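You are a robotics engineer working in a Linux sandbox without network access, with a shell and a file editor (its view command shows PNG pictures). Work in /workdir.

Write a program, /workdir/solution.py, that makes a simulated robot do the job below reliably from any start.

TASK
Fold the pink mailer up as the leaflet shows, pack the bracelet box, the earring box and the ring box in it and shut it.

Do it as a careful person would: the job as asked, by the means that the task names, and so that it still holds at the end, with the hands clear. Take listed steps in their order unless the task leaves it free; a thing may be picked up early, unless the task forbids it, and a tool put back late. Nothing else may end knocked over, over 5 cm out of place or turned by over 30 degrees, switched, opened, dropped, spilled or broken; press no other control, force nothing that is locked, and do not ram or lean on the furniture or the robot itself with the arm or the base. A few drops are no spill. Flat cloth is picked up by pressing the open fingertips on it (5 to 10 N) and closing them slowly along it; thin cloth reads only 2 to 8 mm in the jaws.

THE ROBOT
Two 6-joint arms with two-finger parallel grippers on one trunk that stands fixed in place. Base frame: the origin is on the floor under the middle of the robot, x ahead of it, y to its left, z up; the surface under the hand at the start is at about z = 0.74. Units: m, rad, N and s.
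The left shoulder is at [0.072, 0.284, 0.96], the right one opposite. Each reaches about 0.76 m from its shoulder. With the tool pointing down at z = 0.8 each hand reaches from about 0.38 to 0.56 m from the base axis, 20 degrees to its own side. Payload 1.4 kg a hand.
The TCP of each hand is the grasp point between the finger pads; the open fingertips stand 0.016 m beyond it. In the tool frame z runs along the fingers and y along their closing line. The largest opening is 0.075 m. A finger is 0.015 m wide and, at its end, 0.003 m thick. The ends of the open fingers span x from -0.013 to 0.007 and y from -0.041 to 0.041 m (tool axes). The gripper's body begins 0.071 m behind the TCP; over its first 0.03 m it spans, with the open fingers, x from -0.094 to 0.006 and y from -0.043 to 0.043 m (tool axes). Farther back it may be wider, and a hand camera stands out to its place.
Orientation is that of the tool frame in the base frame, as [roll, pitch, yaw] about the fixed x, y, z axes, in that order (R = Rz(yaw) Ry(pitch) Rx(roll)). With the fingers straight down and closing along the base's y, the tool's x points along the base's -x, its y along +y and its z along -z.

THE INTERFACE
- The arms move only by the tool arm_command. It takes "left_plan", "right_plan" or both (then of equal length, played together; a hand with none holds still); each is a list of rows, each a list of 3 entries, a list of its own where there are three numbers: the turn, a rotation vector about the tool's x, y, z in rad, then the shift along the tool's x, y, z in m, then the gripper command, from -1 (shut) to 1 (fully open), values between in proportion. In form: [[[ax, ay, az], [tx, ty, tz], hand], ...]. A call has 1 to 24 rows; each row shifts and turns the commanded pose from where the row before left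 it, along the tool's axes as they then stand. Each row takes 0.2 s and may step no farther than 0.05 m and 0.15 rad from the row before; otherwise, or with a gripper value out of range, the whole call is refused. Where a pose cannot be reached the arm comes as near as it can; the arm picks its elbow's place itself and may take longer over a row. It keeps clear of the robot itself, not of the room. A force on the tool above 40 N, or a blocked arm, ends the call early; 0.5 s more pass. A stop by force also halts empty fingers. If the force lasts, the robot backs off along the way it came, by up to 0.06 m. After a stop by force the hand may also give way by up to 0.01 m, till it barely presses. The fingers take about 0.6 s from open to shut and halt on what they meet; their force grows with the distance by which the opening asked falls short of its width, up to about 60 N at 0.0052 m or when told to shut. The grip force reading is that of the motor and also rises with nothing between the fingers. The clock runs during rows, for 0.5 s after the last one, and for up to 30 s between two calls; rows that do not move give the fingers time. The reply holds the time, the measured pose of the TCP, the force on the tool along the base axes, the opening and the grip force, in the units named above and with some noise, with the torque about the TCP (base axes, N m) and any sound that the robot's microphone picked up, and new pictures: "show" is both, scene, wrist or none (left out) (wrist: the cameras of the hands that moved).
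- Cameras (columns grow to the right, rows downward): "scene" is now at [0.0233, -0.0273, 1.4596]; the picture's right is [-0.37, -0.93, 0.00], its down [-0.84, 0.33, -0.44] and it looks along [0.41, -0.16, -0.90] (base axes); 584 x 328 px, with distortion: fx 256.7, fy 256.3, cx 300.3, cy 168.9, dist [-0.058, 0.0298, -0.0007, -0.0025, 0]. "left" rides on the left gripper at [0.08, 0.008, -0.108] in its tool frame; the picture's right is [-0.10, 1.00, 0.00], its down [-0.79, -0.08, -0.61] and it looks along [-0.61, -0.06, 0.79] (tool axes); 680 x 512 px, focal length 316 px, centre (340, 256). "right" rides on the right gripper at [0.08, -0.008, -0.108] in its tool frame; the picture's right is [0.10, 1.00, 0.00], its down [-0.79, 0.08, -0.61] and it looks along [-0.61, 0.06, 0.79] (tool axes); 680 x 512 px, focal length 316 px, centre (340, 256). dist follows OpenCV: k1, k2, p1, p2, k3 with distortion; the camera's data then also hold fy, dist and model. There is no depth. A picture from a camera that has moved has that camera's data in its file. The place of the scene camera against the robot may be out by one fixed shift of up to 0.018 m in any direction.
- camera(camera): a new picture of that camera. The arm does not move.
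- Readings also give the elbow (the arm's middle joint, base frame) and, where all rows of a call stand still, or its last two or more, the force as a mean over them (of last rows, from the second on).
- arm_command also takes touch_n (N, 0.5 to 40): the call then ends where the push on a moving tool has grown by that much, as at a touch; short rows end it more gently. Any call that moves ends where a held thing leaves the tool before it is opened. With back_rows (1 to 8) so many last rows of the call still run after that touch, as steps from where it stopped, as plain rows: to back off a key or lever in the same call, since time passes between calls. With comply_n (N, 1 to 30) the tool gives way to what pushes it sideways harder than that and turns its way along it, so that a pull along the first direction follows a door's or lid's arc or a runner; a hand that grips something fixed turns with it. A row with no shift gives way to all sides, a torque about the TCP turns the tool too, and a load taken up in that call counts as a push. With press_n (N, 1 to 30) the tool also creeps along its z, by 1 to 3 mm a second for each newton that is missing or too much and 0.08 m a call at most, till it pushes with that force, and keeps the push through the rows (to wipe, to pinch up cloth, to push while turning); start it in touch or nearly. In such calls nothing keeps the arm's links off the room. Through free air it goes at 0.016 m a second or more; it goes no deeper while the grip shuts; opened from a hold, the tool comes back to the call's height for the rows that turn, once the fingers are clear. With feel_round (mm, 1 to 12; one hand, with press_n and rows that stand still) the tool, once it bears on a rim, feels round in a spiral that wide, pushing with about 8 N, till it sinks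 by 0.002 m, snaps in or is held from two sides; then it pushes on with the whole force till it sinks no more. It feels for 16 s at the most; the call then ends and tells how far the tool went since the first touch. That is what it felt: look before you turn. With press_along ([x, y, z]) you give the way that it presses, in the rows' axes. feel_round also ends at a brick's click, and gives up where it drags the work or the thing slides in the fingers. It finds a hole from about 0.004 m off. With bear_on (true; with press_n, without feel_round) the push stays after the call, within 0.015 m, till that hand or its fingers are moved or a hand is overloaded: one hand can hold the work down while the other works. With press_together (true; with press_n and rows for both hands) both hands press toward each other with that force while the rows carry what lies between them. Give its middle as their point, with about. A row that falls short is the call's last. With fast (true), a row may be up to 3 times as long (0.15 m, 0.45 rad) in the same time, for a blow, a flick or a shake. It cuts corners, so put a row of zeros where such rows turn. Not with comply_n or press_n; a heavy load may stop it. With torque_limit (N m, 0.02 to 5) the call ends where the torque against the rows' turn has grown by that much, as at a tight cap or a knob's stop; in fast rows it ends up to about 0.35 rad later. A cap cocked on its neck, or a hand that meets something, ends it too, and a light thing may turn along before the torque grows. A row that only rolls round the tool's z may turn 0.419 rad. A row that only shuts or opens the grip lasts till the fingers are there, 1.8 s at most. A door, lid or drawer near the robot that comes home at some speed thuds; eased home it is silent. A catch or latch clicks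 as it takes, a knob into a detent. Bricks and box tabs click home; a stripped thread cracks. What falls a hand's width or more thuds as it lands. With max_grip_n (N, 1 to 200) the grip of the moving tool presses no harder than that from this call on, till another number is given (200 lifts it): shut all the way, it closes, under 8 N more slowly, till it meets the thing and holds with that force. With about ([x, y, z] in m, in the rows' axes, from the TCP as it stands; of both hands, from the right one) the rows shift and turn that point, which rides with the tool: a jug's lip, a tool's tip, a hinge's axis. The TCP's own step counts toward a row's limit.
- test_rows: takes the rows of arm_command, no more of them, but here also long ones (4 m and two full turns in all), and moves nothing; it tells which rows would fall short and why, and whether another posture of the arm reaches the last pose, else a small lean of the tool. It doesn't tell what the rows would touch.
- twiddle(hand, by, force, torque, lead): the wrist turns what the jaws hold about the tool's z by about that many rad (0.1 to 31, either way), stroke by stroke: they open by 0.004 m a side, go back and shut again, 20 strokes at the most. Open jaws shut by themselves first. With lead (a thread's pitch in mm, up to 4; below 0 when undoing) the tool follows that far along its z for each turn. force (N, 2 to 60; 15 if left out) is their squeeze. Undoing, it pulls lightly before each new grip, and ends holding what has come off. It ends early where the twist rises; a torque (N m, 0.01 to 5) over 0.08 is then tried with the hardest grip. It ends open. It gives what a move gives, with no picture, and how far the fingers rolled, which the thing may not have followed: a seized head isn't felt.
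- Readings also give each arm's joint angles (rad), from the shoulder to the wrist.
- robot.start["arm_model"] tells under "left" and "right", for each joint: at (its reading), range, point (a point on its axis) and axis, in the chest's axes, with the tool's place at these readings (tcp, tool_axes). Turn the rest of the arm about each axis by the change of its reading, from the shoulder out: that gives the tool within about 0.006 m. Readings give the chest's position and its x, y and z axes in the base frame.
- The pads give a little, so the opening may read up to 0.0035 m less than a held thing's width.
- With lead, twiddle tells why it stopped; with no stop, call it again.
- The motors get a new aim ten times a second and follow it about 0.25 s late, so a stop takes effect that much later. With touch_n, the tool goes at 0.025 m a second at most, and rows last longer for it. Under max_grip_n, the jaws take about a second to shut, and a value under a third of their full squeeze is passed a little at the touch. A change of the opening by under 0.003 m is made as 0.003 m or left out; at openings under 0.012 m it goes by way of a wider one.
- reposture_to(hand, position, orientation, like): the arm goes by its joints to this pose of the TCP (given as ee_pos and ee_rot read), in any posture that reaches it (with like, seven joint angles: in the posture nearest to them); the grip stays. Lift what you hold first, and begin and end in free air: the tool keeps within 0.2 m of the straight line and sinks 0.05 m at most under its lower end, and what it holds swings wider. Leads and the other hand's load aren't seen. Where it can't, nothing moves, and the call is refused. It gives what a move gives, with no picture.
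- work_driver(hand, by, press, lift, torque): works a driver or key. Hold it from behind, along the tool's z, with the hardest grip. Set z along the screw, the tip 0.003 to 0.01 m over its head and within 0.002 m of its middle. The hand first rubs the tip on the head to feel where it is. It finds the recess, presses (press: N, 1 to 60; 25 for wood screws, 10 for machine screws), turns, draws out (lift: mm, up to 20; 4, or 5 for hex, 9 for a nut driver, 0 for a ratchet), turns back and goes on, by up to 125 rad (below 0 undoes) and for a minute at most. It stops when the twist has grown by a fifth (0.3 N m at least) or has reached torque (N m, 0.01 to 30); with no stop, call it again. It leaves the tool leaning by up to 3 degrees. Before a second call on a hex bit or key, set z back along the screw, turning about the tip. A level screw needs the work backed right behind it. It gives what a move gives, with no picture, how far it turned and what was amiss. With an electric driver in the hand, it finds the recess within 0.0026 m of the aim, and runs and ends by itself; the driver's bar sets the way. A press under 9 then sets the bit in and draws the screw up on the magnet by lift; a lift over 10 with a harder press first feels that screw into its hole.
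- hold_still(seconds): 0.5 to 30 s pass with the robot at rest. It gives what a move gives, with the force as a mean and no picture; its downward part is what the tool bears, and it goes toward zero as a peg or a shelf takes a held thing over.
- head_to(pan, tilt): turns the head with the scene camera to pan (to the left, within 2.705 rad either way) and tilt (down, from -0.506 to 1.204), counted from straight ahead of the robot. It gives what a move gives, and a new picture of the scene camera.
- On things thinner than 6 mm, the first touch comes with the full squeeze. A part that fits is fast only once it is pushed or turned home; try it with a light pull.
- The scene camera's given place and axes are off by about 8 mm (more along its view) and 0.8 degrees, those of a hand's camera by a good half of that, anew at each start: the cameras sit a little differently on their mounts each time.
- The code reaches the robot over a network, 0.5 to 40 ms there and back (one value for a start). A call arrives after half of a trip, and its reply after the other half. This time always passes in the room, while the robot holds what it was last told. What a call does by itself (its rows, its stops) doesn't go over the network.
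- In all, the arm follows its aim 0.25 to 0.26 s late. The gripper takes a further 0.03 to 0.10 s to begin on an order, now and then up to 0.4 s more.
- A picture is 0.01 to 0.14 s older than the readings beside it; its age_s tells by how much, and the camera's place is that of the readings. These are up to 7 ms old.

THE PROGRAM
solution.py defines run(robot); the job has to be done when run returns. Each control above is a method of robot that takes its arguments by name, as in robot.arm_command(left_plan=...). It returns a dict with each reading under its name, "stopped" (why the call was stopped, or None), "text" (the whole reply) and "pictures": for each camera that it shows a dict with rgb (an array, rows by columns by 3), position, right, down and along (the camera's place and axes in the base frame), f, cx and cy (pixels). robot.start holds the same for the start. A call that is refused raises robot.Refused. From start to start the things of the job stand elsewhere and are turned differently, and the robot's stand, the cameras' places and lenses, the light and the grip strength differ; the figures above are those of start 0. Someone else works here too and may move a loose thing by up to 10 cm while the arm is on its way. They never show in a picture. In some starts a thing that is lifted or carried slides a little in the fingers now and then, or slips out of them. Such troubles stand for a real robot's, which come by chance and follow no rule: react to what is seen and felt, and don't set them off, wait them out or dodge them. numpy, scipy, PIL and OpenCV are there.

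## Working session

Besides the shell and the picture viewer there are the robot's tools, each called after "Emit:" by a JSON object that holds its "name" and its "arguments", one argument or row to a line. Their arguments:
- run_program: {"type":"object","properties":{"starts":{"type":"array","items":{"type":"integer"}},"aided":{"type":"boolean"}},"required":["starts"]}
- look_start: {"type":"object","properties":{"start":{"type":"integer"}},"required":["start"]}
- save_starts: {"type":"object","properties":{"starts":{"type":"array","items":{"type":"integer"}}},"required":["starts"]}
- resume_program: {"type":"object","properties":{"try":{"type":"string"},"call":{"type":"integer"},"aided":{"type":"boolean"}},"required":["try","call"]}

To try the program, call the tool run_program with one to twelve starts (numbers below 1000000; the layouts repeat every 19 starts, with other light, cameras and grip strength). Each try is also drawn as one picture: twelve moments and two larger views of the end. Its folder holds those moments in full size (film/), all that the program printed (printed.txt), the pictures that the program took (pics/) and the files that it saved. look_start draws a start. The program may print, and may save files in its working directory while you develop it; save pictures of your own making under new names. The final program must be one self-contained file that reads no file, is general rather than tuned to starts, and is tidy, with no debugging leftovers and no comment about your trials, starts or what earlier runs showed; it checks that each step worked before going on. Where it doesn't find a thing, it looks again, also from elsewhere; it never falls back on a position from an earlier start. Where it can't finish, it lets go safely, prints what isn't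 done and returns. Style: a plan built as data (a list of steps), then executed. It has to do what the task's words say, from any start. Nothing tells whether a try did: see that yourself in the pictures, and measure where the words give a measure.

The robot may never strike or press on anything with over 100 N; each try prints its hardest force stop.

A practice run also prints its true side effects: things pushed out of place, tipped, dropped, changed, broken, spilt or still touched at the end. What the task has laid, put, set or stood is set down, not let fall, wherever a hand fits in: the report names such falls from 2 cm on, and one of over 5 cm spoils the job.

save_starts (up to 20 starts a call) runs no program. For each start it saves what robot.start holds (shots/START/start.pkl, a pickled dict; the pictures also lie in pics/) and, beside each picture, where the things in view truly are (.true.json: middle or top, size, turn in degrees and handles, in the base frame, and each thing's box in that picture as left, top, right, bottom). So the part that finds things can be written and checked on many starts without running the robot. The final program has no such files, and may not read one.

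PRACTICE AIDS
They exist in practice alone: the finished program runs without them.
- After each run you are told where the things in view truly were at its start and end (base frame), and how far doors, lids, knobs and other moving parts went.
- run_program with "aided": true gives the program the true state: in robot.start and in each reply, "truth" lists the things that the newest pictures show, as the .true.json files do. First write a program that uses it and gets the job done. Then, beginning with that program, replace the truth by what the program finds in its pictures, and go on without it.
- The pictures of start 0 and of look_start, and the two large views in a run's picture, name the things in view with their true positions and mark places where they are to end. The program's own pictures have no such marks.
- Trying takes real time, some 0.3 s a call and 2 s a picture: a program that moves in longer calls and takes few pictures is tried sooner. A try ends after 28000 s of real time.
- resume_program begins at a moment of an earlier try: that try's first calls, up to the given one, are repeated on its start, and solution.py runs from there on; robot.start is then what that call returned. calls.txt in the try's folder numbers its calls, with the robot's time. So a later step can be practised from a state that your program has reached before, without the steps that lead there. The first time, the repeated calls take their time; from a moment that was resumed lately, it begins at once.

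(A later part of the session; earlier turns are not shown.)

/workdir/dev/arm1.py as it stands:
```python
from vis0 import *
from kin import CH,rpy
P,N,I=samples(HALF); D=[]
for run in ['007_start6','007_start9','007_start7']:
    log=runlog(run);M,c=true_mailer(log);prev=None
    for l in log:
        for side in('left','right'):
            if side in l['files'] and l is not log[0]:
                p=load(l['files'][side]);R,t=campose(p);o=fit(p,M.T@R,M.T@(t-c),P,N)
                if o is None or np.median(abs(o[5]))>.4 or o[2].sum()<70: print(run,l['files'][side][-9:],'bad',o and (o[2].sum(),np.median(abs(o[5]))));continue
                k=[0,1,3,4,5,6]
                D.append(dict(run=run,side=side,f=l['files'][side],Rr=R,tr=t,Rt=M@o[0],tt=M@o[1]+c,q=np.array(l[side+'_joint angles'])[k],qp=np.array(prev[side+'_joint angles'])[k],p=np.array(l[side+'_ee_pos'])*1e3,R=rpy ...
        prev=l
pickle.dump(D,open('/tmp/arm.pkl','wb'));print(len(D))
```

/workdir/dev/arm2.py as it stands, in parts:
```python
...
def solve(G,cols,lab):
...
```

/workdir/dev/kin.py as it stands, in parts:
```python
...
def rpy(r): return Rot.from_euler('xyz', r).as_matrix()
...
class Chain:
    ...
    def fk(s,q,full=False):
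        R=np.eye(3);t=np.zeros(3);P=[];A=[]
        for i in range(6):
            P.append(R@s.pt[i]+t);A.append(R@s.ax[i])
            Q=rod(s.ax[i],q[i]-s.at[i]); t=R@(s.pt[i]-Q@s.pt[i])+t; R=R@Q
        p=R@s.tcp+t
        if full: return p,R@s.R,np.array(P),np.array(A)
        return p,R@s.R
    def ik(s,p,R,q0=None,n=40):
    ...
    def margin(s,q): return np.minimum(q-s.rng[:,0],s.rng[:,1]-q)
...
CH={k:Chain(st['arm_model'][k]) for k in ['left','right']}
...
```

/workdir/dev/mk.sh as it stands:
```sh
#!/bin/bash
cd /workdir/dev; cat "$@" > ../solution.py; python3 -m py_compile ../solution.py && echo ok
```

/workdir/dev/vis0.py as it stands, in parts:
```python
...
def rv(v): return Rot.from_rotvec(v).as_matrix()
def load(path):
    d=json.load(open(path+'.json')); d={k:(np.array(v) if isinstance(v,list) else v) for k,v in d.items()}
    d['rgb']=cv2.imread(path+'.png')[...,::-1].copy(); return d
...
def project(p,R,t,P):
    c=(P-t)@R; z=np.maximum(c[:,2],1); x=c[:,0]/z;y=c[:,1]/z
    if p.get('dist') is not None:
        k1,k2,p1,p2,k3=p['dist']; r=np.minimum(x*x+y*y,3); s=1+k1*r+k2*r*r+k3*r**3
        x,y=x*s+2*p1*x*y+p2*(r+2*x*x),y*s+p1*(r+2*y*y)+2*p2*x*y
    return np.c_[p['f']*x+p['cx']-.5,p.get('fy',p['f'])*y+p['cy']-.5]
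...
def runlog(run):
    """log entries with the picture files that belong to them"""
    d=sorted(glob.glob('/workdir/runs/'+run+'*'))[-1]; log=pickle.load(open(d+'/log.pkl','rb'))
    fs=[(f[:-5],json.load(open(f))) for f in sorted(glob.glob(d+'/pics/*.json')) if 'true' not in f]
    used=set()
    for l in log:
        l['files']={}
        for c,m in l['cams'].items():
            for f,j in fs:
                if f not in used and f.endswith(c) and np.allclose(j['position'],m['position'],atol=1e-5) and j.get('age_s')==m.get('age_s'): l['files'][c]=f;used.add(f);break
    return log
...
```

```bash
cd /workdir/dev; cat > arm3.py <<'E'
from arm2 import *
def ls(A,B,pr):
    A=np.concatenate(A);B=np.concatenate(B);x=np.linalg.solve(A.T@A+np.diag(np.array(pr)**2),A.T@B);return x,(B-A@x).reshape(-1,3)
for key in sorted({(d['run'],d['side']) for d in D}):
    G=[d for d in D if (d['run'],d['side'])==key][:23];print(key)
    x,r=ls([np.c_[d['J'][3:],d['R']] for d in G],[d['e'][3:] for d in G],[.02]*6+[.3]*3);print('  rot',np.degrees(x),np.degrees(r.std(0)))
    x,r=ls([np.c_[d['J'][3:],d['R'],(d['J'][3:]*d['tau'])[:,2:4]] for d in G],[d['e'][3:] for d in G],[.02]*6+[.3]*3+[.02]*2);print('  rot',np.degrees(x),np.degrees(r.std(0)))
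    x,r=ls([np.c_[d['J'][:3],d['R']] for d in G],[d['e'][:3] for d in G],[10]*6+[.1]*3);print('  pos',np.degrees(x[:6]),x[6:],r.std(0))
    x,r=ls([np.c_[d['J'][:3],d['R'],np.eye(3)] for d in G],[d['e'][:3] for d in G],[10]*6+[.1]*6);print('  pos',np.degrees(x[:6]),x[6:],r.std(0))
    x,r=ls([np.c_[d['J'][:3],d['R'],np.eye(3),(d['J'][:3]*d['tau'])[:,1:4],d['J'][:3]*np.sign(d['q']-d['qp'])] for d in G],[d['e'][:3] for d in G],[10]*6+[.1]*6+[10]*3+[100]*6);print('  pos',np.degrees(x[:6]),x[6:12],np.degrees(x[12:]),r.std(0))
E
python3 arm3.py
```

```text
('007_start6', 'left')
  rot [ 0.59  1.83  1.83  1.83 -0.29  4.26  0.23 -0.17 -0.02] [0.21 0.22 0.15]
  rot [ 0.61  1.5   1.5   1.5  -0.28  4.28  0.25 -0.16 -0.02  0.15  0.35] [0.2  0.14 0.15]
  pos [-1.45  0.86 -1.32  4.14  0.58 -1.32] [-0.27 -3.65 11.36] [3.81 4.48 4.22]
  pos [ 0.4  -0.22  0.38  5.95 -0.82  0.59] [-1.58 -2.82  3.79 24.49  6.54 -4.38] [1.47 1.5  0.9 ]
  pos [ 0.32 -2.62  0.52  5.48 -0.7   0.39] [-1.28 -3.23  4.88 24.32  6.01 -9.46] [ 0.13  0.05  0.97 -0.03 -0.21 -0.22  0.18  0.    0.16] [0.9  1.12 0.77]
('007_start6', 'right')
  rot [ 0.72  0.49  0.49  0.49  3.21 -1.94 -0.01  0.14 -0.03] [0.19 0.19 0.14]
  rot [ 0.75  0.3   0.3   0.3   3.2  -1.92  0.02  0.12 -0.02  0.07  0.49] [0.16 0.1  0.14]
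  pos [ 0.85  0.54 -0.82  1.08  2.78 -1.41] [0.14 1.73 4.95] [1.42 1.94 1.43]
  pos [ 1.06 -0.04  0.05  2.02  2.84 -0.66] [-0.87  1.16  1.24  7.84  3.33 -2.52] [0.93 0.99 0.89]
  pos [ 0.9  -0.96 -0.18  1.8   2.97 -0.16] [-1.03  0.76  1.3   6.67  4.4  -4.29] [ 0.06  0.08  0.03 -0.08 -0.16 -0.16 -0.13 -0.    0.22] [0.62 0.8  0.58]
('007_start7', 'left')
  rot [ 0.06 -0.02 -0.02 -0.02  1.19 -1.46  0.26 -0.02  0.03] [0.23 0.25 0.26]
  rot [ 0.08 -0.35 -0.35 -0.35  1.2  -1.45  0.27 -0.01  0.02  0.14  0.42] [0.22 0.17 0.26]
  pos [ 0.12  0.1   0.28 -0.21  0.32 -0.69] [-0.19  0.38  3.68] [1.08 1.46 1.03]
  pos [ 0.14  0.01  0.41  0.17  0.36 -0.82] [-0.44  0.21  2.27  2.26 -1.26 -0.92] [0.97 1.22 1.1 ]
  pos [ 0.09 -2.91  1.06 -0.28  0.44 -0.01] [-0.25  0.28  3.09  2.82 -1.72 -6.74] [ 0.17 -0.01  0.66 -0.   -0.24 -0.17  0.02 -0.02 -0.23] [0.53 0.89 0.91]
('007_start7', 'right')
  rot [-0.59  1.13  1.13  1.13 -0.35  5.01  0.25 -0.8   0.01] [0.18 0.22 0.13]
  rot [-0.52  0.78  0.78  0.78 -0.36  5.07  0.29 -0.83  0.02  0.16  0.44] [0.14 0.11 0.13]
  pos [-1.43  1.04 -1.63  2.72 -0.52  1.09] [-2.86  0.61 -0.08] [1.87 2.89 1.69]
  pos [-0.37  0.29 -0.16  3.56 -0.8  -0.08] [-4.01  1.41 -3.94 13.84 -1.55 -1.26] [0.82 1.03 1.01]
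  pos [-0.49 -0.99 -0.01  3.39 -0.71  0.28] [-3.99  1.22 -3.68 13.27 -0.72 -3.94] [ 0.08  0.    0.28 -0.08 -0.13 -0.13 -0.07 -0.09  0.08] [0.58 0.87 0.77]
('007_start9', 'left')
  rot [ 0.13 -0.24 -0.24 -0.24  1.28 -0.41  0.03 -0.39  0.  ] [0.17 0.19 0.2 ]
  rot [ 0.14 -0.37 -0.37 -0.37  1.28 -0.4   0.04 -0.37  0.01  0.03  0.41] [0.16 0.09 0.21]
  pos [ 0.3   0.11  0.26 -0.57 -0.15  0.04] [ 2.32  0.48 -5.36] [1.2  1.31 1.18]
  pos [ 0.02  0.15  0.03 -0.41  0.08  0.58] [ 2.27  0.94 -5.59 -1.84 -2.2  -0.86] [1.26 1.1  1.15]
  pos [-0.03 -2.32  0.22 -0.96  0.16  0.49] [ 2.59  0.4  -4.63 -1.67 -2.48 -5.52] [ 0.14  0.07  0.65  0.03 -0.23 -0.17  0.02  0.1  -0.15] [0.84 0.93 0.98]
('007_start9', 'right')
  rot [-0.36  0.38  0.38  0.38 -0.1  -1.62  0.27 -0.17  0.  ] [0.2  0.19 0.17]
  rot [-0.35  0.29  0.29  0.29 -0.11 -1.6   0.29 -0.19 -0.    0.01  0.49] [0.17 0.1  0.17]
  pos [-0.54  0.36 -0.31  0.66 -0.66 -0.68] [-1.86 -1.51  1.54] [1.26 1.89 1.33]
  pos [-0.12 -0.09  0.6   1.28 -0.7  -0.66] [-2.67 -1.56 -1.23  7.92  1.04 -0.87] [0.87 1.03 0.98]
  pos [-0.22 -0.93  0.04  0.89 -0.49 -0.3 ] [-2.89 -1.89 -1.36  6.93  2.11 -2.27] [ 0.05  0.18 -0.07 -0.07 -0.1  -0.11 -0.11  0.01  0.09] [0.77 0.86 0.65]
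```

```bash
cd /workdir/dev; sed -i "s/F=l\[side+'_wrist_force'\]/F=np.r_[l[side+'_wrist_force'],l[side+'_torque']]/" arm1.py; python3 arm1.py; cat > arm4.py <<'E'
from arm2 import *
keys=sorted({(d['run'],d['side']) for d in D})
G=[d for k in keys for d in [d for d in D if (d['run'],d['side'])==k][:23]]
for d in G:
    d['k']=keys.index((d['run'],d['side'])); d['tf']=(d['J']*[[1e-3]]*1).T[:,:3]@d['F'][:3]+d['J'].T[:,3:]@d['F'][3:]
    d['sg']=np.tanh((d['q']-d['qp'])/.01)
    d['Rc']=d['R'].T@d['Rr'];d['tc']=d['R'].T@(d['tr']-d['p'])
def run(feats,lab):
    nf=len(feats)*6
    def res(x,show=False):
        out=[];S=x[-nf:].reshape(-1,6) if nf else []
        for d in G:
            a=x[15*d['k']:15*d['k']+15];ch=CH[d['side']]
            dq=a[:6]+sum(s*f(d) for s,f in zip(S,feats))
            p0,R0=ch.fk(d['q']);p,R=ch.fk(d['q']+np.radians(dq));R=R@R0.T@d['R'];p=d['p']+(p-p0)*1e3+a[6:9]
            Rc=R@rv(np.radians(a[12:15]))@d['Rc'];tc=p+R@(d['tc']+a[9:12])
            tip=d['Rc'].T@(-d['tc'])
            out.append(np.r_[d['tt']+d['Rt']@tip-tc-Rc@tip,np.degrees(Rot.from_matrix(d['Rt']@Rc.T).as_rotvec())*5])
        out=np.array(out)
        if show: return out
        return np.r_[out.ravel(),(x[:90].reshape(6,15)/np.array([.5,.5,.5,4,4,4,20,20,20,4,4,4,.4,.4,.4])).ravel(),x[90:]/1]
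    x=np.zeros(90+nf)
    for it in range(2):
        r=res(x);J=np.array([(res(x+1e-3*e)-r)/1e-3 for e in np.eye(len(x))]).T;x-=np.linalg.lstsq(J,r,rcond=None)[0]
    o=res(x,True);print(lab,o[:,:3].std(0),o[:,3:].std(0)/5);print(x[90:].reshape(-1,6));return x
run([lambda d:d['tau']],'g')
run([lambda d:d['tau'],lambda d:d['tf']],'g f')
x=run([lambda d:d['tau'],lambda d:d['sg'],lambda d:d['tf'],lambda d:np.tanh(d['tau']/.03)*[0,0,0,1,1,1]],'all');print(x[:90].reshape(6,15))
E
time python3 arm4.py
```

```text
156
g [0.92 1.21 0.92] [0.17 0.14 0.17]
[[-0.    0.04  0.11  0.53  0.25 -0.62]]
g f [0.87 1.2  0.95] [0.17 0.15 0.16]
[[ 0.    0.03  0.1   0.52  0.26 -0.6 ]
 [ 0.03 -0.07  0.03 -0.    0.    0.23]]
all [0.78 1.15 0.87] [0.16 0.14 0.16]
[[-0.    0.04  0.09  0.38 -0.16 -0.02]
 [-0.04 -0.13 -0.1  -0.03 -0.04 -0.08]
 [ 0.02 -0.04  0.03 -0.01  0.02  0.14]
 [-0.   -0.    0.    0.07  0.09 -0.2 ]]
[[ 0.49 -0.91 -0.05  5.38 -0.53  4.13 23.63  6.86 -5.67 -0.47 -0.06  5.73  0.28 -0.19 -0.05]
 [ 0.85 -0.68 -0.21  1.27  3.19 -1.75  5.63  4.75 -2.36 -0.74  2.11  2.45  0.03  0.09 -0.06]
 [ 0.09 -0.73  0.14 -0.56  1.13 -1.44  0.09 -2.56 -1.11 -0.03 -0.42  3.67  0.22 -0.04  0.03]
 [-0.44 -0.29 -0.35  2.93 -0.48  5.06 12.7  -0.95 -0.6  -2.22 -1.61 -1.57  0.23 -0.83  0.09]
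 [ 0.1  -0.55 -0.17 -1.09  1.18 -0.43 -3.37 -3.61 -0.45  3.21 -0.43 -3.89 -0.01 -0.38  0.02]
 [-0.23 -0.72  0.31  0.48 -0.12 -1.5   5.56  2.   -0.58 -1.83 -0.19  0.24  0.31 -0.21 -0.01]]
real	0m27.665s
user	0m28.043s
sys	0m0.080s
```

```bash
cd /workdir/dev; cat > tip1.py <<'E'
from vis0 import *
D=pickle.load(open('/tmp/arm.pkl','rb'))
keys=sorted({(d['run'],d['side']) for d in D})
X=np.array([[-0.47,-0.06,5.73,0.28,-0.19,-0.05],[-0.74,2.11,2.45,0.03,0.09,-0.06],[-0.03,-0.42,3.67,0.22,-0.04,0.03],[-2.22,-1.61,-1.57,0.23,-0.83,0.09],[3.21,-0.43,-3.89,-0.01,-0.38,0.02],[-1.83,-0.19,0.24,0.31,-0.21,-0.01]])
def tip(lum,u):
    x0,y0=int(u[0])-30,int(u[1])-30; w=cv2.resize(lum[y0:y0+60,x0:x0+60],None,fx=4,fy=4,interpolation=cv2.INTER_CUBIC)
    lo,hi=np.percentile(w,3),np.percentile(w,65)
    n,lab,st,_=cv2.connectedComponentsWithStats((w<(lo+hi)/2).astype('u1'));m=lab==1+st[1:,4].argmax()
    ys,xs=np.nonzero(m);top=ys<ys.min()+10
    return np.array([x0+(xs[top].mean()+.5)/4-.5,y0+ys.min()/4-.5])
for k,x in zip(keys,X):
    G=[d for d in D if (d['run'],d['side'])==k];d=G[0]
    Rc=rv(np.radians(x[3:]))@d['R'].T@d['Rr'];tc=d['R'].T@(d['tr']-d['p'])+x[:3]
    ps=[load(g['f']) for g in G];L=[p['rgb'].astype('f4').mean(2) for p in ps];p=ps[0]
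    obs=[(G[0]['w'],np.median(L[:22],0))]+[(G[i]['w'],L[i]) for i in(22,23)]
    U=[];S=[]
    for w,l in obs:
        for s in(1,-1):
            U.append(tip(l,project(p,Rc,tc,np.array([[5,s*(w*500+1.5),16]]))[0]));S.append((s,w*500))
    f=lambda a:(project(p,Rc,tc,np.array([[a[0],a[3]+s*(h+a[1]),a[2]] for s,h in S]))-U).ravel()
    r=least_squares(f,[5,1.5,16,0]);r2=least_squares(lambda a:f([a[0],1.4,a[1],a[2]]),[5,16,0]);print(k,r.x,np.abs(r.fun).max().round(2),r2.x,np.abs(r2.fun).max().round(2))
E
python3 tip1.py
```

```text
('007_start6', 'left') [ 5.89  1.7  16.13 -0.85] 0.58 [ 6.62 14.96 -0.77] 0.56
('007_start6', 'right') [-0.8   4.9  26.58  1.65] 4.25 [ 7.52 12.89  0.85] 8.32
('007_start7', 'left') [ 5.2   1.7  15.37 -1.32] 0.42 [ 5.94 14.18 -1.24] 0.44
('007_start7', 'right') [ 6.63  1.65 15.61 -0.84] 0.58 [ 7.22 14.58 -0.92] 0.56
('007_start9', 'left') [ 6.13  1.66 14.76 -0.48] 0.73 [ 6.79 13.67 -0.41] 0.75
('007_start9', 'right') [ 6.8   1.6  15.72  0.89] 0.74 [ 7.28 14.92  0.84] 0.73
```

```bash
cd /workdir/dev; cat > core.py <<'E'
import cv2
import numpy as np
from scipy.ndimage import map_coordinates
from scipy.optimize import least_squares
from scipy.spatial.transform import Rotation

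TABLE = 740.0
CARD = 3.0
DOWN = np.diag([-1.0, 1.0, -1.0])
UP = np.array([0.0, 0.0, 1.0])
JOINTS = [0, 1, 3, 4, 5, 6]


class Trouble(Exception):
    """A step could not be finished."""


# ---------------------------------------------------------------- geometry

def vec(*values):
    return np.array(values, float)


def unit(v):
    return v / (np.linalg.norm(v, axis=-1, keepdims=True) + 1e-12)


def turn(axis, degrees):
    """Rotation matrix about a unit axis."""
    x, y, z = axis
    k = np.array([[0, -z, y], [z, 0, -x], [-y, x, 0]], float)
    a = np.radians(degrees)
    return np.eye(3) + np.sin(a) * k + (1 - np.cos(a)) * k @ k


def rx(degrees):
    return turn((1, 0, 0), degrees)


def ry(degrees):
    return turn((0, 1, 0), degrees)


def rz(degrees):
    return turn((0, 0, 1), degrees)


def exp_rot(v):
    """Rotation matrix of a rotation vector in degrees."""
    size = np.linalg.norm(v)
    return turn(v / size, size) if size > 1e-9 else np.eye(3)


def log_rot(rot):
    """Rotation vector, in degrees, of a rotation matrix."""
    return np.degrees(Rotation.from_matrix(rot).as_rotvec())


class Pose:
    """A rigid frame: its origin and its axes."""

    def __init__(self, at, rot):
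        self.at, self.rot = np.array(at, float), rot

    def __matmul__(self, other):
        if isinstance(other, Pose):
            return Pose(self.at + self.rot @ other.at, self.rot @ other.rot)
        return np.asarray(other, float) @ self.rot.T + self.at

    def inverse(self):
        return Pose(-self.rot.T @ self.at, self.rot.T)

    def shifted(self, by):
        return Pose(self.at + by, self.rot)

    def nudged(self, change):
        return Pose(self.at + change[:3], exp_rot(change[3:6]) @ self.rot)

    def change_to(self, other):
        return np.r_[other.at - self.at, log_rot(other.rot @ self.rot.T)]


def on_table(x, y, yaw):
    return Pose((x, y, TABLE), rz(yaw))


# ---------------------------------------------------------------- pictures

class View:
    """One picture, with the camera's place and what the pixels look like."""

    def __init__(self, picture):
        axes = np.c_[picture['right'], picture['down'], picture['along']]
        self.given = Pose(1000 * np.array(picture['position']), Rotation.from_matrix(axes).as_matrix())
        self.pose = self.given
        self.focal = vec(picture['f'], picture.get('fy', picture['f']))
        self.centre = vec(picture['cx'], picture['cy']) - 0.5
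        self.dist = np.array(picture.get('dist', np.zeros(5)), float)
        self.rgb = cv2.GaussianBlur(np.asarray(picture['rgb'], np.float32), (0, 0), 0.6)
        logs = np.log(self.rgb + 6)
        self.pink = logs[..., 0] + logs[..., 2] - 2 * logs[..., 1]
        self.light = self.rgb.mean(2)

    def project(self, points, pose=None):
        pose = pose or self.pose
        c = (points - pose.at) @ pose.rot
        x, y = (c[:, :2] / np.maximum(c[:, 2:], 1.0)).T
        k1, k2, p1, p2, k3 = self.dist
        r = np.minimum(x * x + y * y, 3.0)
        s = 1 + k1 * r + k2 * r ** 2 + k3 * r ** 3
        return self.centre + self.focal * np.c_[x * s + 2 * p1 * x * y + p2 * (r + 2 * x * x),
                                                y * s + 2 * p2 * x * y + p1 * (r + 2 * y * y)]


def sample(image, pixels):
    return map_coordinates(image, [pixels[..., 1], pixels[..., 0]], order=1, cval=np.nan)


# ---------------------------------------------------------------- the flat blank

OUTLINE = [[(-116.8, 12), (-116.8, 89)], [(-114.4, 95), (-112.5, 117.3), (-98.9, 141.5), (-62, 141.5)],
           [(-57.6, 144), (-57.6, 154)], [(-53.7, 156), (-50.7, 218.5)], [(-49, 218.8), (-41, 218.8)],
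           [(-17, 218.8), (17, 218.8)], [(41, 218.8), (49, 218.8)], [(50.7, 218.5), (53.7, 156)],
           [(57.6, 154), (57.6, 144)], [(62, 141.5), (98.9, 141.5), (112.7, 117.3), (114.4, 95)],
           [(122.2, 94.4), (129.3, 105.7), (140.4, 116.5), (153.6, 126.1), (165.8, 133.2), (201.6, 133.3), (219.7, 82.5)],
           [(230, 77), (261.3, 77), (270.6, 73.6), (277.1, 67.7), (281.1, 58.6), (281.1, 0)]]


def outline_points(step=4.0):
    points, normals = [], []
    for line in OUTLINE:
        for a, b in zip(np.array(line, float), np.array(line[1:], float)):
            count = max(1, int(np.linalg.norm(b - a) / step))
            dx, dy = unit(b - a)
            for s in (np.arange(count) + 0.5) / count:
                x, y = a + s * (b - a)
                points += [(x, y, CARD), (x, -y, CARD)]
                normals += [(-dy, dx, 0), (-dy, -dx, 0)]
    return np.array(points), np.array(normals)


def pink_edges(view, pixels, normals, reach):
    """Where pink ends along each normal, within reach pixels: (found, offsets)."""
    steps = np.arange(-reach - 8, reach + 9)
    spots = pixels[:, None] + steps[None, :, None] * normals[:, None]
    pink, light = sample(view.pink, spots), sample(view.light, spots)
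    middle = np.arange(8, 9 + 2 * reach)

    def mean(values, first, last):
        return sum(values[:, middle + j] for j in range(first, last + 1)) / (last - first + 1)

    inside = mean(pink, -4, -2)
    fall = mean(pink, -2, -1) - mean(pink, 1, 2)
    likely = (inside > 0.2) & (inside - mean(pink, 5, 8) > 0.25) & (mean(light, 5, 8) > 0.6 * mean(light, -4, -2))
    score = np.where(likely, fall, -1) - 0.002 * np.abs(steps[middle])
    best, rows = score.argmax(1), np.arange(len(pixels))
    found = (score[rows, best] > 0.08) & (best > 0) & (best < 2 * reach)
    a, b, c = (fall[rows, np.clip(best, 1, 2 * reach - 1) + j] for j in (-1, 0, 1))
    return found, best - reach + np.clip(np.nan_to_num(0.5 * (a - c) / (a - 2 * b + c - 1e-9)), -0.7, 0.7)


def camera_from_blank(view, guess, reaches=(40, 30, 20, 12, 6, 4, 3, 3)):
    """The camera's pose in the flat blank's frame and how well it is known, or None."""
    points, outward = outline_points()
    pose = guess
    for reach in reaches:
        pixels = view.project(points, pose)
        along = view.project(points + np.cross(outward, UP), pose) - pixels
        normals = unit(np.c_[along[:, 1], -along[:, 0]])
        normals *= np.sign(((view.project(points + outward, pose) - pixels) * normals).sum(1))[:, None]
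        found, offsets = pink_edges(view, pixels, normals, reach)
        if found.sum() < 40:
            return None
        seen, normals = (pixels + offsets[:, None] * normals)[found], normals[found]

        def misfit(change):
            gaps = ((view.project(points[found], pose.nudged(change)) - seen) * normals).sum(1)
            return np.r_[gaps, reach * change * np.repeat([0.02, 0.035], 3)]

        fit = least_squares(misfit, np.zeros(6), loss='cauchy', f_scale=max(0.5, reach / 5),
                            x_scale=np.repeat([3, 0.6], 3), max_nfev=15)
        pose = pose.nudged(fit.x)
    if np.median(np.abs(fit.fun[:-6])) > 0.45:
        return None
    return pose, np.linalg.inv(fit.jac.T @ fit.jac)


def find_fingertips(view, expected):
    """The pixels of the two fingertips, which are dark and point up the picture."""
    tips = []
    for u, v in expected.astype(int) - 30:
        patch = cv2.resize(view.light[v:v + 60, u:u + 60], None, fx=4, fy=4, interpolation=cv2.INTER_CUBIC)
        level = np.percentile(patch, (3, 65)).mean()
        _, labels, stats, _ = cv2.connectedComponentsWithStats((patch < level).astype(np.uint8))
        rows, columns = np.nonzero(labels == 1 + stats[1:, 4].argmax())
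        tips.append((u + (columns[rows < rows.min() + 10].mean() + 0.5) / 4 - 0.5, v + rows.min() / 4 - 0.5))
    return np.array(tips)


# ---------------------------------------------------------------- the arms

class Arm:
    """One arm: its kinematics, the errors of its readings, and the pose it was last told."""

    MASSES = vec(0, 1.2, 1.0, 0.45, 0.4, 0.7)
    SAG = vec(0, 0.04, 0.11, 0.53, 0.25, -0.6)
    SPREAD = vec(0.5, 0.7, 0.4, 4, 4, 4, 20, 20, 10, 4, 4, 5, 0.4, 0.4, 0.3)

    def __init__(self, side, start):
        model = start['arm_model'][side]
        chest = Pose(1000 * np.array(start['chest position']), np.array(start['chest axes'], float).T)
        self.side, self.sign = side, 1 if side == 'left' else -1
        self.zero = np.degrees(model['at'])[JOINTS]
        self.limits = np.degrees(model['range'])[JOINTS]
        self.points = chest @ (1000 * np.array(model['point'])[JOINTS])
        self.axes = unit(np.array(model['axis'])[JOINTS] @ chest.rot.T)
        tool_axes = Rotation.from_matrix(np.array(model['tool_axes']).T).as_matrix()
        self.tool = chest @ Pose(1000 * np.array(model['tcp']), tool_axes)
        self.errors = np.zeros(15)
        self.take(start)
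        self.told, self.opening = self.read, 75.0
        self.mount = self.read.inverse() @ View(start['pictures'][side]).given

    def take(self, reply):
        rot = Rotation.from_euler('xyz', reply[self.side + '_ee_rot']).as_matrix()
        self.read = Pose(1000 * np.array(reply[self.side + '_ee_pos']), rot)
        self.joints = np.degrees(reply[self.side + '_joint angles'])[JOINTS]
        self.width = 1000 * reply[self.side + '_width']
        self.force = np.array(reply[self.side + '_wrist_force'])

    def chain(self, joints):
        """The tool's pose by the book, with each joint's point and axis."""
        frame, points, axes = Pose((0, 0, 0), np.eye(3)), [], []
        for point, axis, angle in zip(self.points, self.axes, joints - self.zero):
            points.append(frame @ point)
            axes.append(frame.rot @ axis)
            rot = turn(axis, angle)
            frame = frame @ Pose(point - rot @ point, rot)
        return frame @ self.tool, np.array(points), np.array(axes)

    def corrected(self, read, joints, errors=None):
        """Where the tool truly is when it reads so."""
        errors = self.errors if errors is None else errors
        book, points, axes = self.chain(joints)
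        centres = np.r_[(points[:4] + points[1:5]) / 2, [points[5], book @ (-40, 0, -100)]]
        weights = np.cumsum(self.MASSES[::-1])[::-1]
        moments = np.cumsum((self.MASSES[:, None] * centres)[::-1], 0)[::-1] - weights[:, None] * points
        torques = -9.81e-3 * (moments[:, 1] * axes[:, 0] - moments[:, 0] * axes[:, 1])
        bent = self.chain(joints + errors[:6] + self.SAG * torques)[0]
        return Pose(read.at + bent.at - book.at + errors[6:9], bent.rot @ book.rot.T @ read.rot)

    def camera(self, tool, errors=None):
        errors = self.errors if errors is None else errors
        return tool @ self.mount.nudged(errors[9:])

    @property
    def pose(self):
        return self.corrected(self.read, self.joints)

    def solve(self, goal, joints):
        """Joint readings that truly put the tool at goal, and the distance left."""
        for _ in range(40):
            book, points, axes = self.chain(joints)
            gap = self.corrected(book, joints).change_to(goal) * (1, 1, 1, 3, 3, 3)
            if np.linalg.norm(gap) < 0.05:
                break
            slope = np.r_[np.radians(np.cross(axes, book.at - points)).T, 3 * axes.T]
            step = slope.T @ np.linalg.solve(slope @ slope.T + 0.01 * np.eye(6), gap)
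            joints = np.clip(joints + step * min(1, 20 / np.abs(step).max()), *self.limits.T)
        return joints, np.linalg.norm(gap)

    def calibrate(self, sights, blank):
        """Fit the reading errors to sights of the flat blank and of the fingertips."""
        def misfit(errors):
            gaps = [errors / self.SPREAD]
            for view, read, joints, width, seen, spread, tips in sights:
                tool = self.corrected(read, joints, errors)
                gap = seen.change_to(blank.inverse() @ self.camera(tool, errors))
                gaps.append(np.linalg.solve(np.linalg.cholesky(spread + np.diag([0.8] * 3 + [0.03] * 3)), gap))
                gaps.append(1.5 * (view.project(fingertips(width), self.mount.nudged(errors[9:])) - tips).ravel())
            return np.concatenate(gaps)

        fit = least_squares(misfit, self.errors, loss='soft_l1', f_scale=2.0, x_scale=self.SPREAD, max_nfev=20)
        self.errors = fit.x
        return np.sqrt(np.mean(fit.fun ** 2))


def fingertips(width):
    """The corners of the two fingertips that the hand's camera sees, in the tool frame."""
    return np.array([(6.1, side * (width / 2 + 1.65), 15.5) for side in (1, -1)])
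E
cat > devlib.py <<'E'

# ================= development harness
import pickle, base64, sys
np.set_printoptions(precision=1,suppress=True,linewidth=200)
LOG=[]
STD=('time_s','_ee_','_wrist_force','_torque','_width','_grip_force','_joint angles','_elbow','chest','head pan','joints allow','still pressing','stops so far','mean force')
def extra(o): return ' | '.join(l[:130] for l in o['text'].split('\n') if not any(s in l.split(':')[0] for s in STD))
SHORT={'left':'L','right':'R','front':'f','back':'b','ear':'e','wall':'','outer':'o','inner':'i','top':'t','lid':'lid','wing':'w','tuck':'tuck','flap':''}
def angles(o):
    T=o.get('truth',[])
    return ' '.join(sorted('%s=%.0f'%(''.join(SHORT[w] for w in t['name'].split()[2:]).replace('lidw','w'),t['now']) for t in T if 'now' in t and abs(t['now'])>1.5))+''.join(' M%.0f,%.0f,%.0f %.0f t%.0f'%(*(1e3*np.array(t['centre'])),t['yaw']+90,t['tilt']) for t in T if t['name']=='pink mailer')
KP={'left inner wall':(0,191.1),'right inner wall':(0,-191.1),'left wall top':(0,157.8),'right wall top':(0,-157.8),'left front ear':(-85.6,114.9),'right front ear':(-85.6,-114.9),'left back ear':(85.6,114.9),'right back ear':(85.6,-114.9),'front wall':(-86.5,0),'back wall':(87.3,0),'left outer wall':(0,124),'right outer wall':(0,-124)}
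def true_mailer(o):
    d={t['name']:t for t in o['truth']}
    if 'pink mailer' not in d: return None
    m=d['pink mailer'];A=[0];B=[complex(*m['centre'][:2])*1e3]
    for k,v in {'left outer wall':93.3j,'right outer wall':-93.3j,'front wall':-56.6,'back wall':56.6}.items():
        if 'pink mailer '+k in d: A.append(v);B.append(complex(*d['pink mailer '+k]['pivot'][:2])*1e3)
    a=np.array(A,complex);b=np.array(B);r=((b-b.mean())*(a-a.mean()).conj()).sum()+2e4*np.exp(1j*np.radians(m['yaw']+90));r/=abs(r);c=b.mean()-r*a.mean()
    return on_table(c.real,c.imag,np.degrees(np.angle(r)))
class Rig:
    def __init__(s,robot):
        s.robot=robot; s.mailer=on_table(0,0,0); s.quiet=False; s.tips={}
        s.L,s.R=s.arms=[Arm(k,robot.start) for k in('left','right')] if STATE is None else pickle.loads(base64.b64decode(STATE))[0]
        if STATE is not None:
            s.mailer=pickle.loads(base64.b64decode(STATE))[1]
            for a in s.arms: a.take(robot.start)
    def call(s,name,after=None,**kw):
        o=getattr(s.robot,name)(**kw)
        if 'left_ee_pos' in o:
            for a in s.arms: a.take(o)
        if after: after(o)
        d={k:v for k,v in o.items() if k not in('pictures','arm_model')}
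        d['cams']={c:{a:b for a,b in p.items() if a!='rgb'} for c,p in o.get('pictures',{}).items()}
        LOG.append(d); s.save(); return o
    def save(s):
        LOG[-1]['state']=[{k:(dict(at=v.at,rot=v.rot) if isinstance(v,Pose) else v) for k,v in a.__dict__.items()} for a in s.arms],dict(at=s.mailer.at,rot=s.mailer.rot)
        pickle.dump(LOG,open('log.pkl','wb'))
    def poses(s,arm,way,step,twist):
        """way: list of (point in mailer frame, rot in mailer frame, tool point, opening)"""
        out=[];q=arm.solve_book(arm.told) if 0 else arm.joints
        cur=arm.corrected(arm.told,q);op=arm.opening
        for w in way:
            if w is None: out.append((out[-1][0] if out else arm.told,op));continue
            p,rot,tp,o2=w; tp=np.array(tp,float); op=op if o2 is None else o2
            rot=cur.rot if rot is None else s.mailer.rot@rot
            p0=cur@tp; p=p0 if p is None else s.mailer@p; a=log_rot(rot@cur.rot.T)
            n=int(max(1,np.ceil((np.linalg.norm(p-p0)+np.radians(np.linalg.norm(a))*np.linalg.norm(tp))/step-1e-3),np.ceil(np.linalg.norm(a)/twist-1e-3)))
            for i in range(1,n+1):
                R=exp_rot(a*i/n)@cur.rot; g=Pose(p0+(p-p0)*i/n-R@tp,R)
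                q,e=arm.solve(g,q)
                if e>1: print('   IK miss',arm.side,round(e),q)
                out.append((arm.chain(q)[0],op))
            cur=g; s.tips[arm]=(tp,s.mailer.inverse()@p)
        return out
    def move(s,ways,step=30,twist=7,show=None,tag='',**kw):
        P={a:s.poses(a,w,step,twist) for a,w in ways.items()}
        n=max(len(p) for p in P.values())
        for a in P: P[a]+=[P[a][-1]]*(n-len(P[a]))
        for i in range(0,n,24):
            args=dict(kw)
            for a in P:
                rows=[]
                for pose,op in P[a][i:i+24]:
                    d=a.told.inverse()@pose; rows.append([np.radians(log_rot(d.rot)).tolist(),(d.at/1e3).tolist(),float(op/37.5-1)]); a.told,a.opening=pose,op
                args[a.side+'_plan']=rows
                if 'press_n' in kw: args['press_along']=(a.told.rot.T@-UP).tolist()
            if show and i+24>=n: args['show']=show
            def after(o):
                for a in P:
                    if o['stopped'] or 'out of reach' in o['text']: a.told=a.read
                    elif 'press_n' in kw: a.told=Pose((*a.told.at[:2],a.read.at[2]),a.told.rot)
            o=s.call('arm_command',after,**args); ex=extra(o)
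            if not s.quiet and (i+24>=n or o['stopped']) or ex:
                line='%d %s'%(len(LOG)+BASE,tag)
                for a in P:
                    tp,goal=s.tips.get(a,(vec(0,0,16),0)); at=s.mailer.inverse()@(a.pose@tp)
                    line+=' %s%s e%s F%s w%.1f'%(a.side[0],at,(at-goal),(s.mailer.rot.T@a.force).round().astype(int),a.width)
                print(line,angles(o) if 'show' in args else '',ex)
            if o['stopped'] or 'out of reach' in ex: break
        return o
    def go(s,arm,*way,**kw): return s.move({arm:way},**kw)
    def look(s,cam='scene',track=True):
        o=s.call('camera',camera=cam); print(len(LOG)+BASE,'look',angles(o))
        if track and true_mailer(o): s.mailer=true_mailer(o); s.save()
        return o
    def calibrate(s):
        s.mailer=true_mailer(s.robot.start); s.quiet=True
        blank=s.mailer; c=blank@(40,0,0); s.mailer=on_table(min(c[0],400),c[1]/2,0)
        park=lambda a:((-120,a.sign*380,240),DOWN,TIP,75)
        s.move({a:[park(a)] for a in s.arms})
        for a in s.arms:
            g=a.sign;sights=[]
            for p,tilt,lean,roll in [((0,60,150),0,0,0),((20,120,110),40,-10,0),((-40,60,130),10,-25,-70),((0,0,130),0,10,-30),((-20,40,120),25,0,70),((-30,80,100),30,-30,10)]:
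                o=s.go(a,(vec(*p)*(1,g,1),ry(lean)@rx(-g*tilt)@rz(g*roll)@DOWN,TIP,75),None,show='wrist')
                v=View(o['pictures'][a.side]); f=camera_from_blank(v,blank.inverse()@a.camera(a.pose))
                if f is None: print('no fit');continue
                sights.append((v,a.read,a.joints,a.width,*f,find_fingertips(v,v.project(fingertips(a.width),a.mount))))
                r=a.calibrate(sights,blank)
            print(a.side,'cal',round(r,2),a.errors)
            s.go(a,park(a))
        s.mailer=blank; s.quiet=False; s.save()
TIP=vec(0,0,16)
def finger(side,w,x=0): return vec(x,side*w/2,16)
E
cat > mk.py <<'E'
#!/usr/bin/env python3
# mk.py exp.py [run call]
import sys,glob,pickle,base64,re,py_compile
src=open('core.py').read()+open('devlib.py').read()
state='STATE=None\nBASE=0\n'
if len(sys.argv)>2:
    d=sorted(glob.glob('/workdir/runs/'+sys.argv[2]+'*'))[-1];n=int(sys.argv[3])
    log=pickle.load(open(d+'/log.pkl','rb'));base=int(re.search(r'^BASE=(\d+)',open(d+'/solution.py').read(),re.M).group(1))
    st=log[n-base-1]['state']
    src=src.replace("""[Arm(k,robot.start) for k in('left','right')] if STATE is None else pickle.loads(base64.b64decode(STATE))[0]""","""[revive(d) for d in pickle.loads(base64.b64decode(STATE))[0]]""").replace("s.mailer=pickle.loads(base64.b64decode(STATE))[1]","s.mailer=Pose(**pickle.loads(base64.b64decode(STATE))[1])")
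    state='STATE=%r\nBASE=%d\ndef revive(d):\n    a=Arm.__new__(Arm);a.__dict__={k:(Pose(**v) if isinstance(v,dict) else v) for k,v in d.items()};return a\n'%(base64.b64encode(pickle.dumps(st)),n)
    print(d.split('/')[-1],n)
open('../solution.py','w').write(src+state+open(sys.argv[1]).read());py_compile.compile('../solution.py',doraise=True)
E
chmod +x mk.py; cat > e4.py <<'E'
def arc(h,r,a,y,out):  # hinge x, radius, fold angle, lateral, direction
    return vec(h+out*r*np.cos(np.radians(a)),y,1.5+r*np.sin(np.radians(a)))
def run(robot):
    g=Rig(robot);L,R=g.arms;g.calibrate()
    g.move({L:[((30,50,60),rx(-35)@ry(-5)@DOWN,TIP,0),((30,50,8),None,TIP,0)],R:[((-130,-30,60),ry(-15)@rz(90)@DOWN,finger(-1,30),30)]},tag='above')
    g.go(L,((30,50,-8),None,TIP,0),tag='hold')
    for z in(10,6,4,2,1,0,-1,-2): g.go(R,((-126,-30,z),None,finger(-1,30),30),tag='down')
    g.look('right')
E
./mk.py e4.py
```

```text
(no output)
```

Emit:
{"name": "run_program", "arguments": {
  "starts": [13],
  "aided": true
}}

```text
start 13: the program crashed; ended at 12 s after 5 calls; force stops 0; side effects: none; picture: runs/008_start13/film.png
truly, at the start (base frame, m): pink mailer middle [0.421, 0.005, 0.741], turned -97.0 degrees; bracelet box middle [0.419, -0.299, 0.749], turned 132.0 degrees; pink mailer inside top [0.425, 0.005, 0.743], turned -97.0 degrees; earring box middle [0.318, -0.262, 0.749], turned -94.0 degrees; ring box middle [0.395, 0.36, 0.75], turned -80.0 degrees; pink mailer left front ear middle [0.35, 0.129, 0.741], turned to -0.0 degrees (shut 90.0, open 0.0); pink mailer right wall top middle [0.403, -0.152, 0.741], turned to 0.0 degrees (shut 90.0, open 0.0); pink mailer right inner wall middle [0.399, -0.185, 0.741], turned to 0.0 degrees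 (shut 90.0, open 0.0); pink mailer right outer wall middle [0.407, -0.118, 0.741], turned to -0.0 degrees (shut 90.0, open 0.0); pink mailer right front ear middle [0.323, -0.099, 0.741], turned to -0.0 degrees (shut 90.0, open 0.0); pink mailer front wall middle [0.335, 0.015, 0.741], turned to 0.0 degrees (shut 90.0, open 0.0); pink mailer left outer wall middle [0.436, 0.128, 0.741], turned to -0.0 degrees (shut 90.0, open 0.0); pink mailer left wall top middle [0.44, 0.162, 0.741], turned to 0.0 degrees (shut 90.0, open 0.0); pink mailer right back ear middle [0.493, -0.119, 0.741], turned to 0.0 degrees (shut 90.0, open 0.0); pink mailer left inner wall middle [0.444, 0.195, 0.741], turned to 0.0 degrees (shut 90.0, open 0.0); pink mailer left back ear middle [0.52, 0.109, 0.741], turned to 0.0 degrees (shut 90.0, open 0.0)
truly, at the end (base frame, m): pink mailer middle [0.421, 0.005, 0.741], turned -97.0 degrees; bracelet box middle [0.419, -0.299, 0.749], turned 132.0 degrees; pink mailer inside top [0.425, 0.005, 0.743], turned -97.0 degrees; earring box middle [0.318, -0.262, 0.749], turned -94.0 degrees; ring box middle [0.395, 0.36, 0.75], turned -80.0 degrees; pink mailer front wall middle [0.335, 0.015, 0.741], turned to 0.0 degrees (shut 90.0, open 0.0); pink mailer left front ear middle [0.35, 0.129, 0.741], turned to -0.0 degrees (shut 90.0, open 0.0); pink mailer left outer wall middle [0.436, 0.128, 0.741], turned to -0.0 degrees (shut 90.0, open 0.0); pink mailer left wall top middle [0.44, 0.162, 0.741], turned to 0.0 degrees (shut 90.0, open 0.0); pink mailer left inner wall middle [0.444, 0.195, 0.741], turned to 0.0 degrees (shut 90.0, open 0.0); pink mailer right front ear middle [0.323, -0.099, 0.741], turned to -0.0 degrees (shut 90.0, open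 0.0); pink mailer back wall middle [0.508, -0.005, 0.741], turned to -0.0 degrees (shut 90.0, open 0.0); pink mailer left back ear middle [0.52, 0.109, 0.741], turned to 0.0 degrees (shut 90.0, open 0.0); pink mailer right outer wall middle [0.407, -0.118, 0.741], turned to -0.0 degrees (shut 90.0, open 0.0); pink mailer right wall top middle [0.403, -0.152, 0.741], turned to 0.0 degrees (shut 90.0, open 0.0); pink mailer right back ear middle [0.493, -0.119, 0.741], turned to 0.0 degrees (shut 90.0, open 0.0)
truly, parts that move: pink mailer left front ear turns from 90 (shut) to 0 (open) degrees: -0 at the start, -0 to -0 on the way, -0 at the end; pink mailer right wall top turns from 90 (shut) to 0 (open) degrees: 0 at the start, 0 to 0 on the way, 0 at the end; pink mailer right inner wall turns from 90 (shut) to 0 (open) degrees: 0 at the start, 0 to 0 on the way, 0 at the end; pink mailer right outer wall turns from 90 (shut) to 0 (open) degrees: -0 at the start, -0 to -0 on the way, -0 at the end; pink mailer right front ear turns from 90 (shut) to 0 (open) degrees: -0 at the start, -0 to -0 on the way, -0 at the end; pink mailer front wall turns from 90 (shut) to 0 (open) degrees: 0 at the start, 0 to 0 on the way, 0 at the end; pink mailer left outer wall turns from 90 (shut) to 0 (open) degrees: -0 at the start, -0 to -0 on the way, -0 at the end; pink mailer left wall top turns from 90 (shut) to 0 (open) degrees: 0 at the start, 0 to 0 on the way, 0 at the end
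   IK miss left 31 [38.2 77.4  2.  88.  80.8  6.3]
Traceback (most recent call last):
  File "solution.py", line 400, in run
    g=Rig(robot);L,R=g.arms;g.calibrate()
                            ~~~~~~~~~~~^^
  File "solution.py", line 385, in calibrate
    o=s.go(a,(vec(*p)*(1,g,1),ry(lean)@rx(-g*tilt)@rz(g*roll)@DOWN,TIP,75),None,show='wrist')
  File "solution.py", line 372, in go
    def go(s,arm,*way,**kw): return s.move({arm:way},**kw)
                                    ~~~~~~^^^^^^^^^^^^^^^^
  File "solution.py", line 363, in move
    o=s.call('arm_command',after,**args); ex=extra(o)
  File "solution.py", line 319, in call
    o=getattr(s.robot,name)(**kw)
Refused: row 8 steps farther than a row can; nothing moved
```

```bash
cd /workdir/dev; python3 - <<'E'
s=open('devlib.py').read()
s=s.replace("on_table(min(c[0],400),c[1]/2,0)","on_table(min(c[0],380),c[1]/3,0)").replace("((0,0,130),0,10,-30)","((-10,30,130),0,0,-30)").replace("((-20,40,120),25,0,70)","((-20,60,120),25,-5,70)")
s=s.replace("                v=View(o['pictures'][a.side]);","                if 'dry' in o: continue\n                v=View(o['pictures'][a.side]);").replace("print(a.side,'cal',round(r,2),a.errors)","print(a.side,'cal',len(sights) and round(r,2),a.errors)")
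open('devlib.py','w').write(s)
E
cat > dry.py <<'E'
#!/usr/bin/env python3
# dry run of ../solution.py on an ideal robot: checks reach and row sizes.  dry.py start [-v]
import sys,pickle,json,runpy,os,io,contextlib,re,numpy as np
from scipy.spatial.transform import Rotation as Rot
from kin import *
os.chdir('/tmp')
G=runpy.run_path('/workdir/solution.py')
class Robot:
    class Refused(Exception): pass
    def __init__(s,n):
        s.start=st=pickle.load(open(f'/workdir/shots/{n}/start.pkl','rb'));T={}
        for c in['scene','left','right']:
            for t in json.load(open(f'/workdir/shots/{n}/pics/000_{c}.true.json'))['things']: T[t['name']]=t
        st['truth']=list(T.values());s.o=dict(st,text='',dry=1,truth=[]);s.c={}
        if G.get('STATE'):
            for d in pickle.loads(G['base64'].b64decode(G['STATE']))[0]:
                k=d['side'];st[k+'_ee_pos']=d['told']['at']/1e3;st[k+'_ee_rot']=Rot.from_matrix(d['told']['rot']).as_euler('xyz');st[k+'_joint angles']=np.insert(np.radians(d['joints']),2,0);s.o.update({a:b for a,b in st.items() if a.startswith(k)})
        for k in CH: s.c[k]=[np.array(st[k+'_ee_pos']),rpy(st[k+'_ee_rot']),np.delete(st[k+'_joint angles'],2)]
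    def arm_command(s,**kw):
        for k in CH:
            p,R,q=s.c[k];worst=9
            for a,t,g in kw.get(k+'_plan',[]):
                assert np.linalg.norm(a)<=.15 and np.linalg.norm(t)<=.05 and abs(g)<=1,(a,t,g)
                p=p+R@t;R=R@rv(a);q,e=CH[k].ik(p,R,q);s.o[k+'_width']=(g+1)*.0375;m=CH[k].margin(q)
                if m.min()<worst: worst=m.min();j=m.argmin()
            if worst<.12: print('   MARGIN',k,'joint',j,round(np.degrees(worst)))
            s.c[k]=[p,R,q];s.o[k+'_ee_pos']=p;s.o[k+'_ee_rot']=Rot.from_matrix(R).as_euler('xyz');s.o[k+'_joint angles']=np.insert(q,2,0)
        return dict(s.o)
    def camera(s,**k): return dict(s.o)
    hold_still=head_to=camera
buf=io.StringIO()
try:
    with contextlib.redirect_stdout(buf): G['run'](Robot(int(sys.argv[1])))
finally:
    L=buf.getvalue().split('\n')
    for i,l in enumerate(L):
        if '-v' in sys.argv or 'miss' in l or 'MARGIN' in l or (i and ('miss' in L[i-1] or 'MARGIN' in L[i-1])): print(l[:150])
    print('dry run lines',len(L))
E
chmod +x dry.py; ./mk.py e4.py; ./dry.py 13
```

```text
dry run lines 14
```

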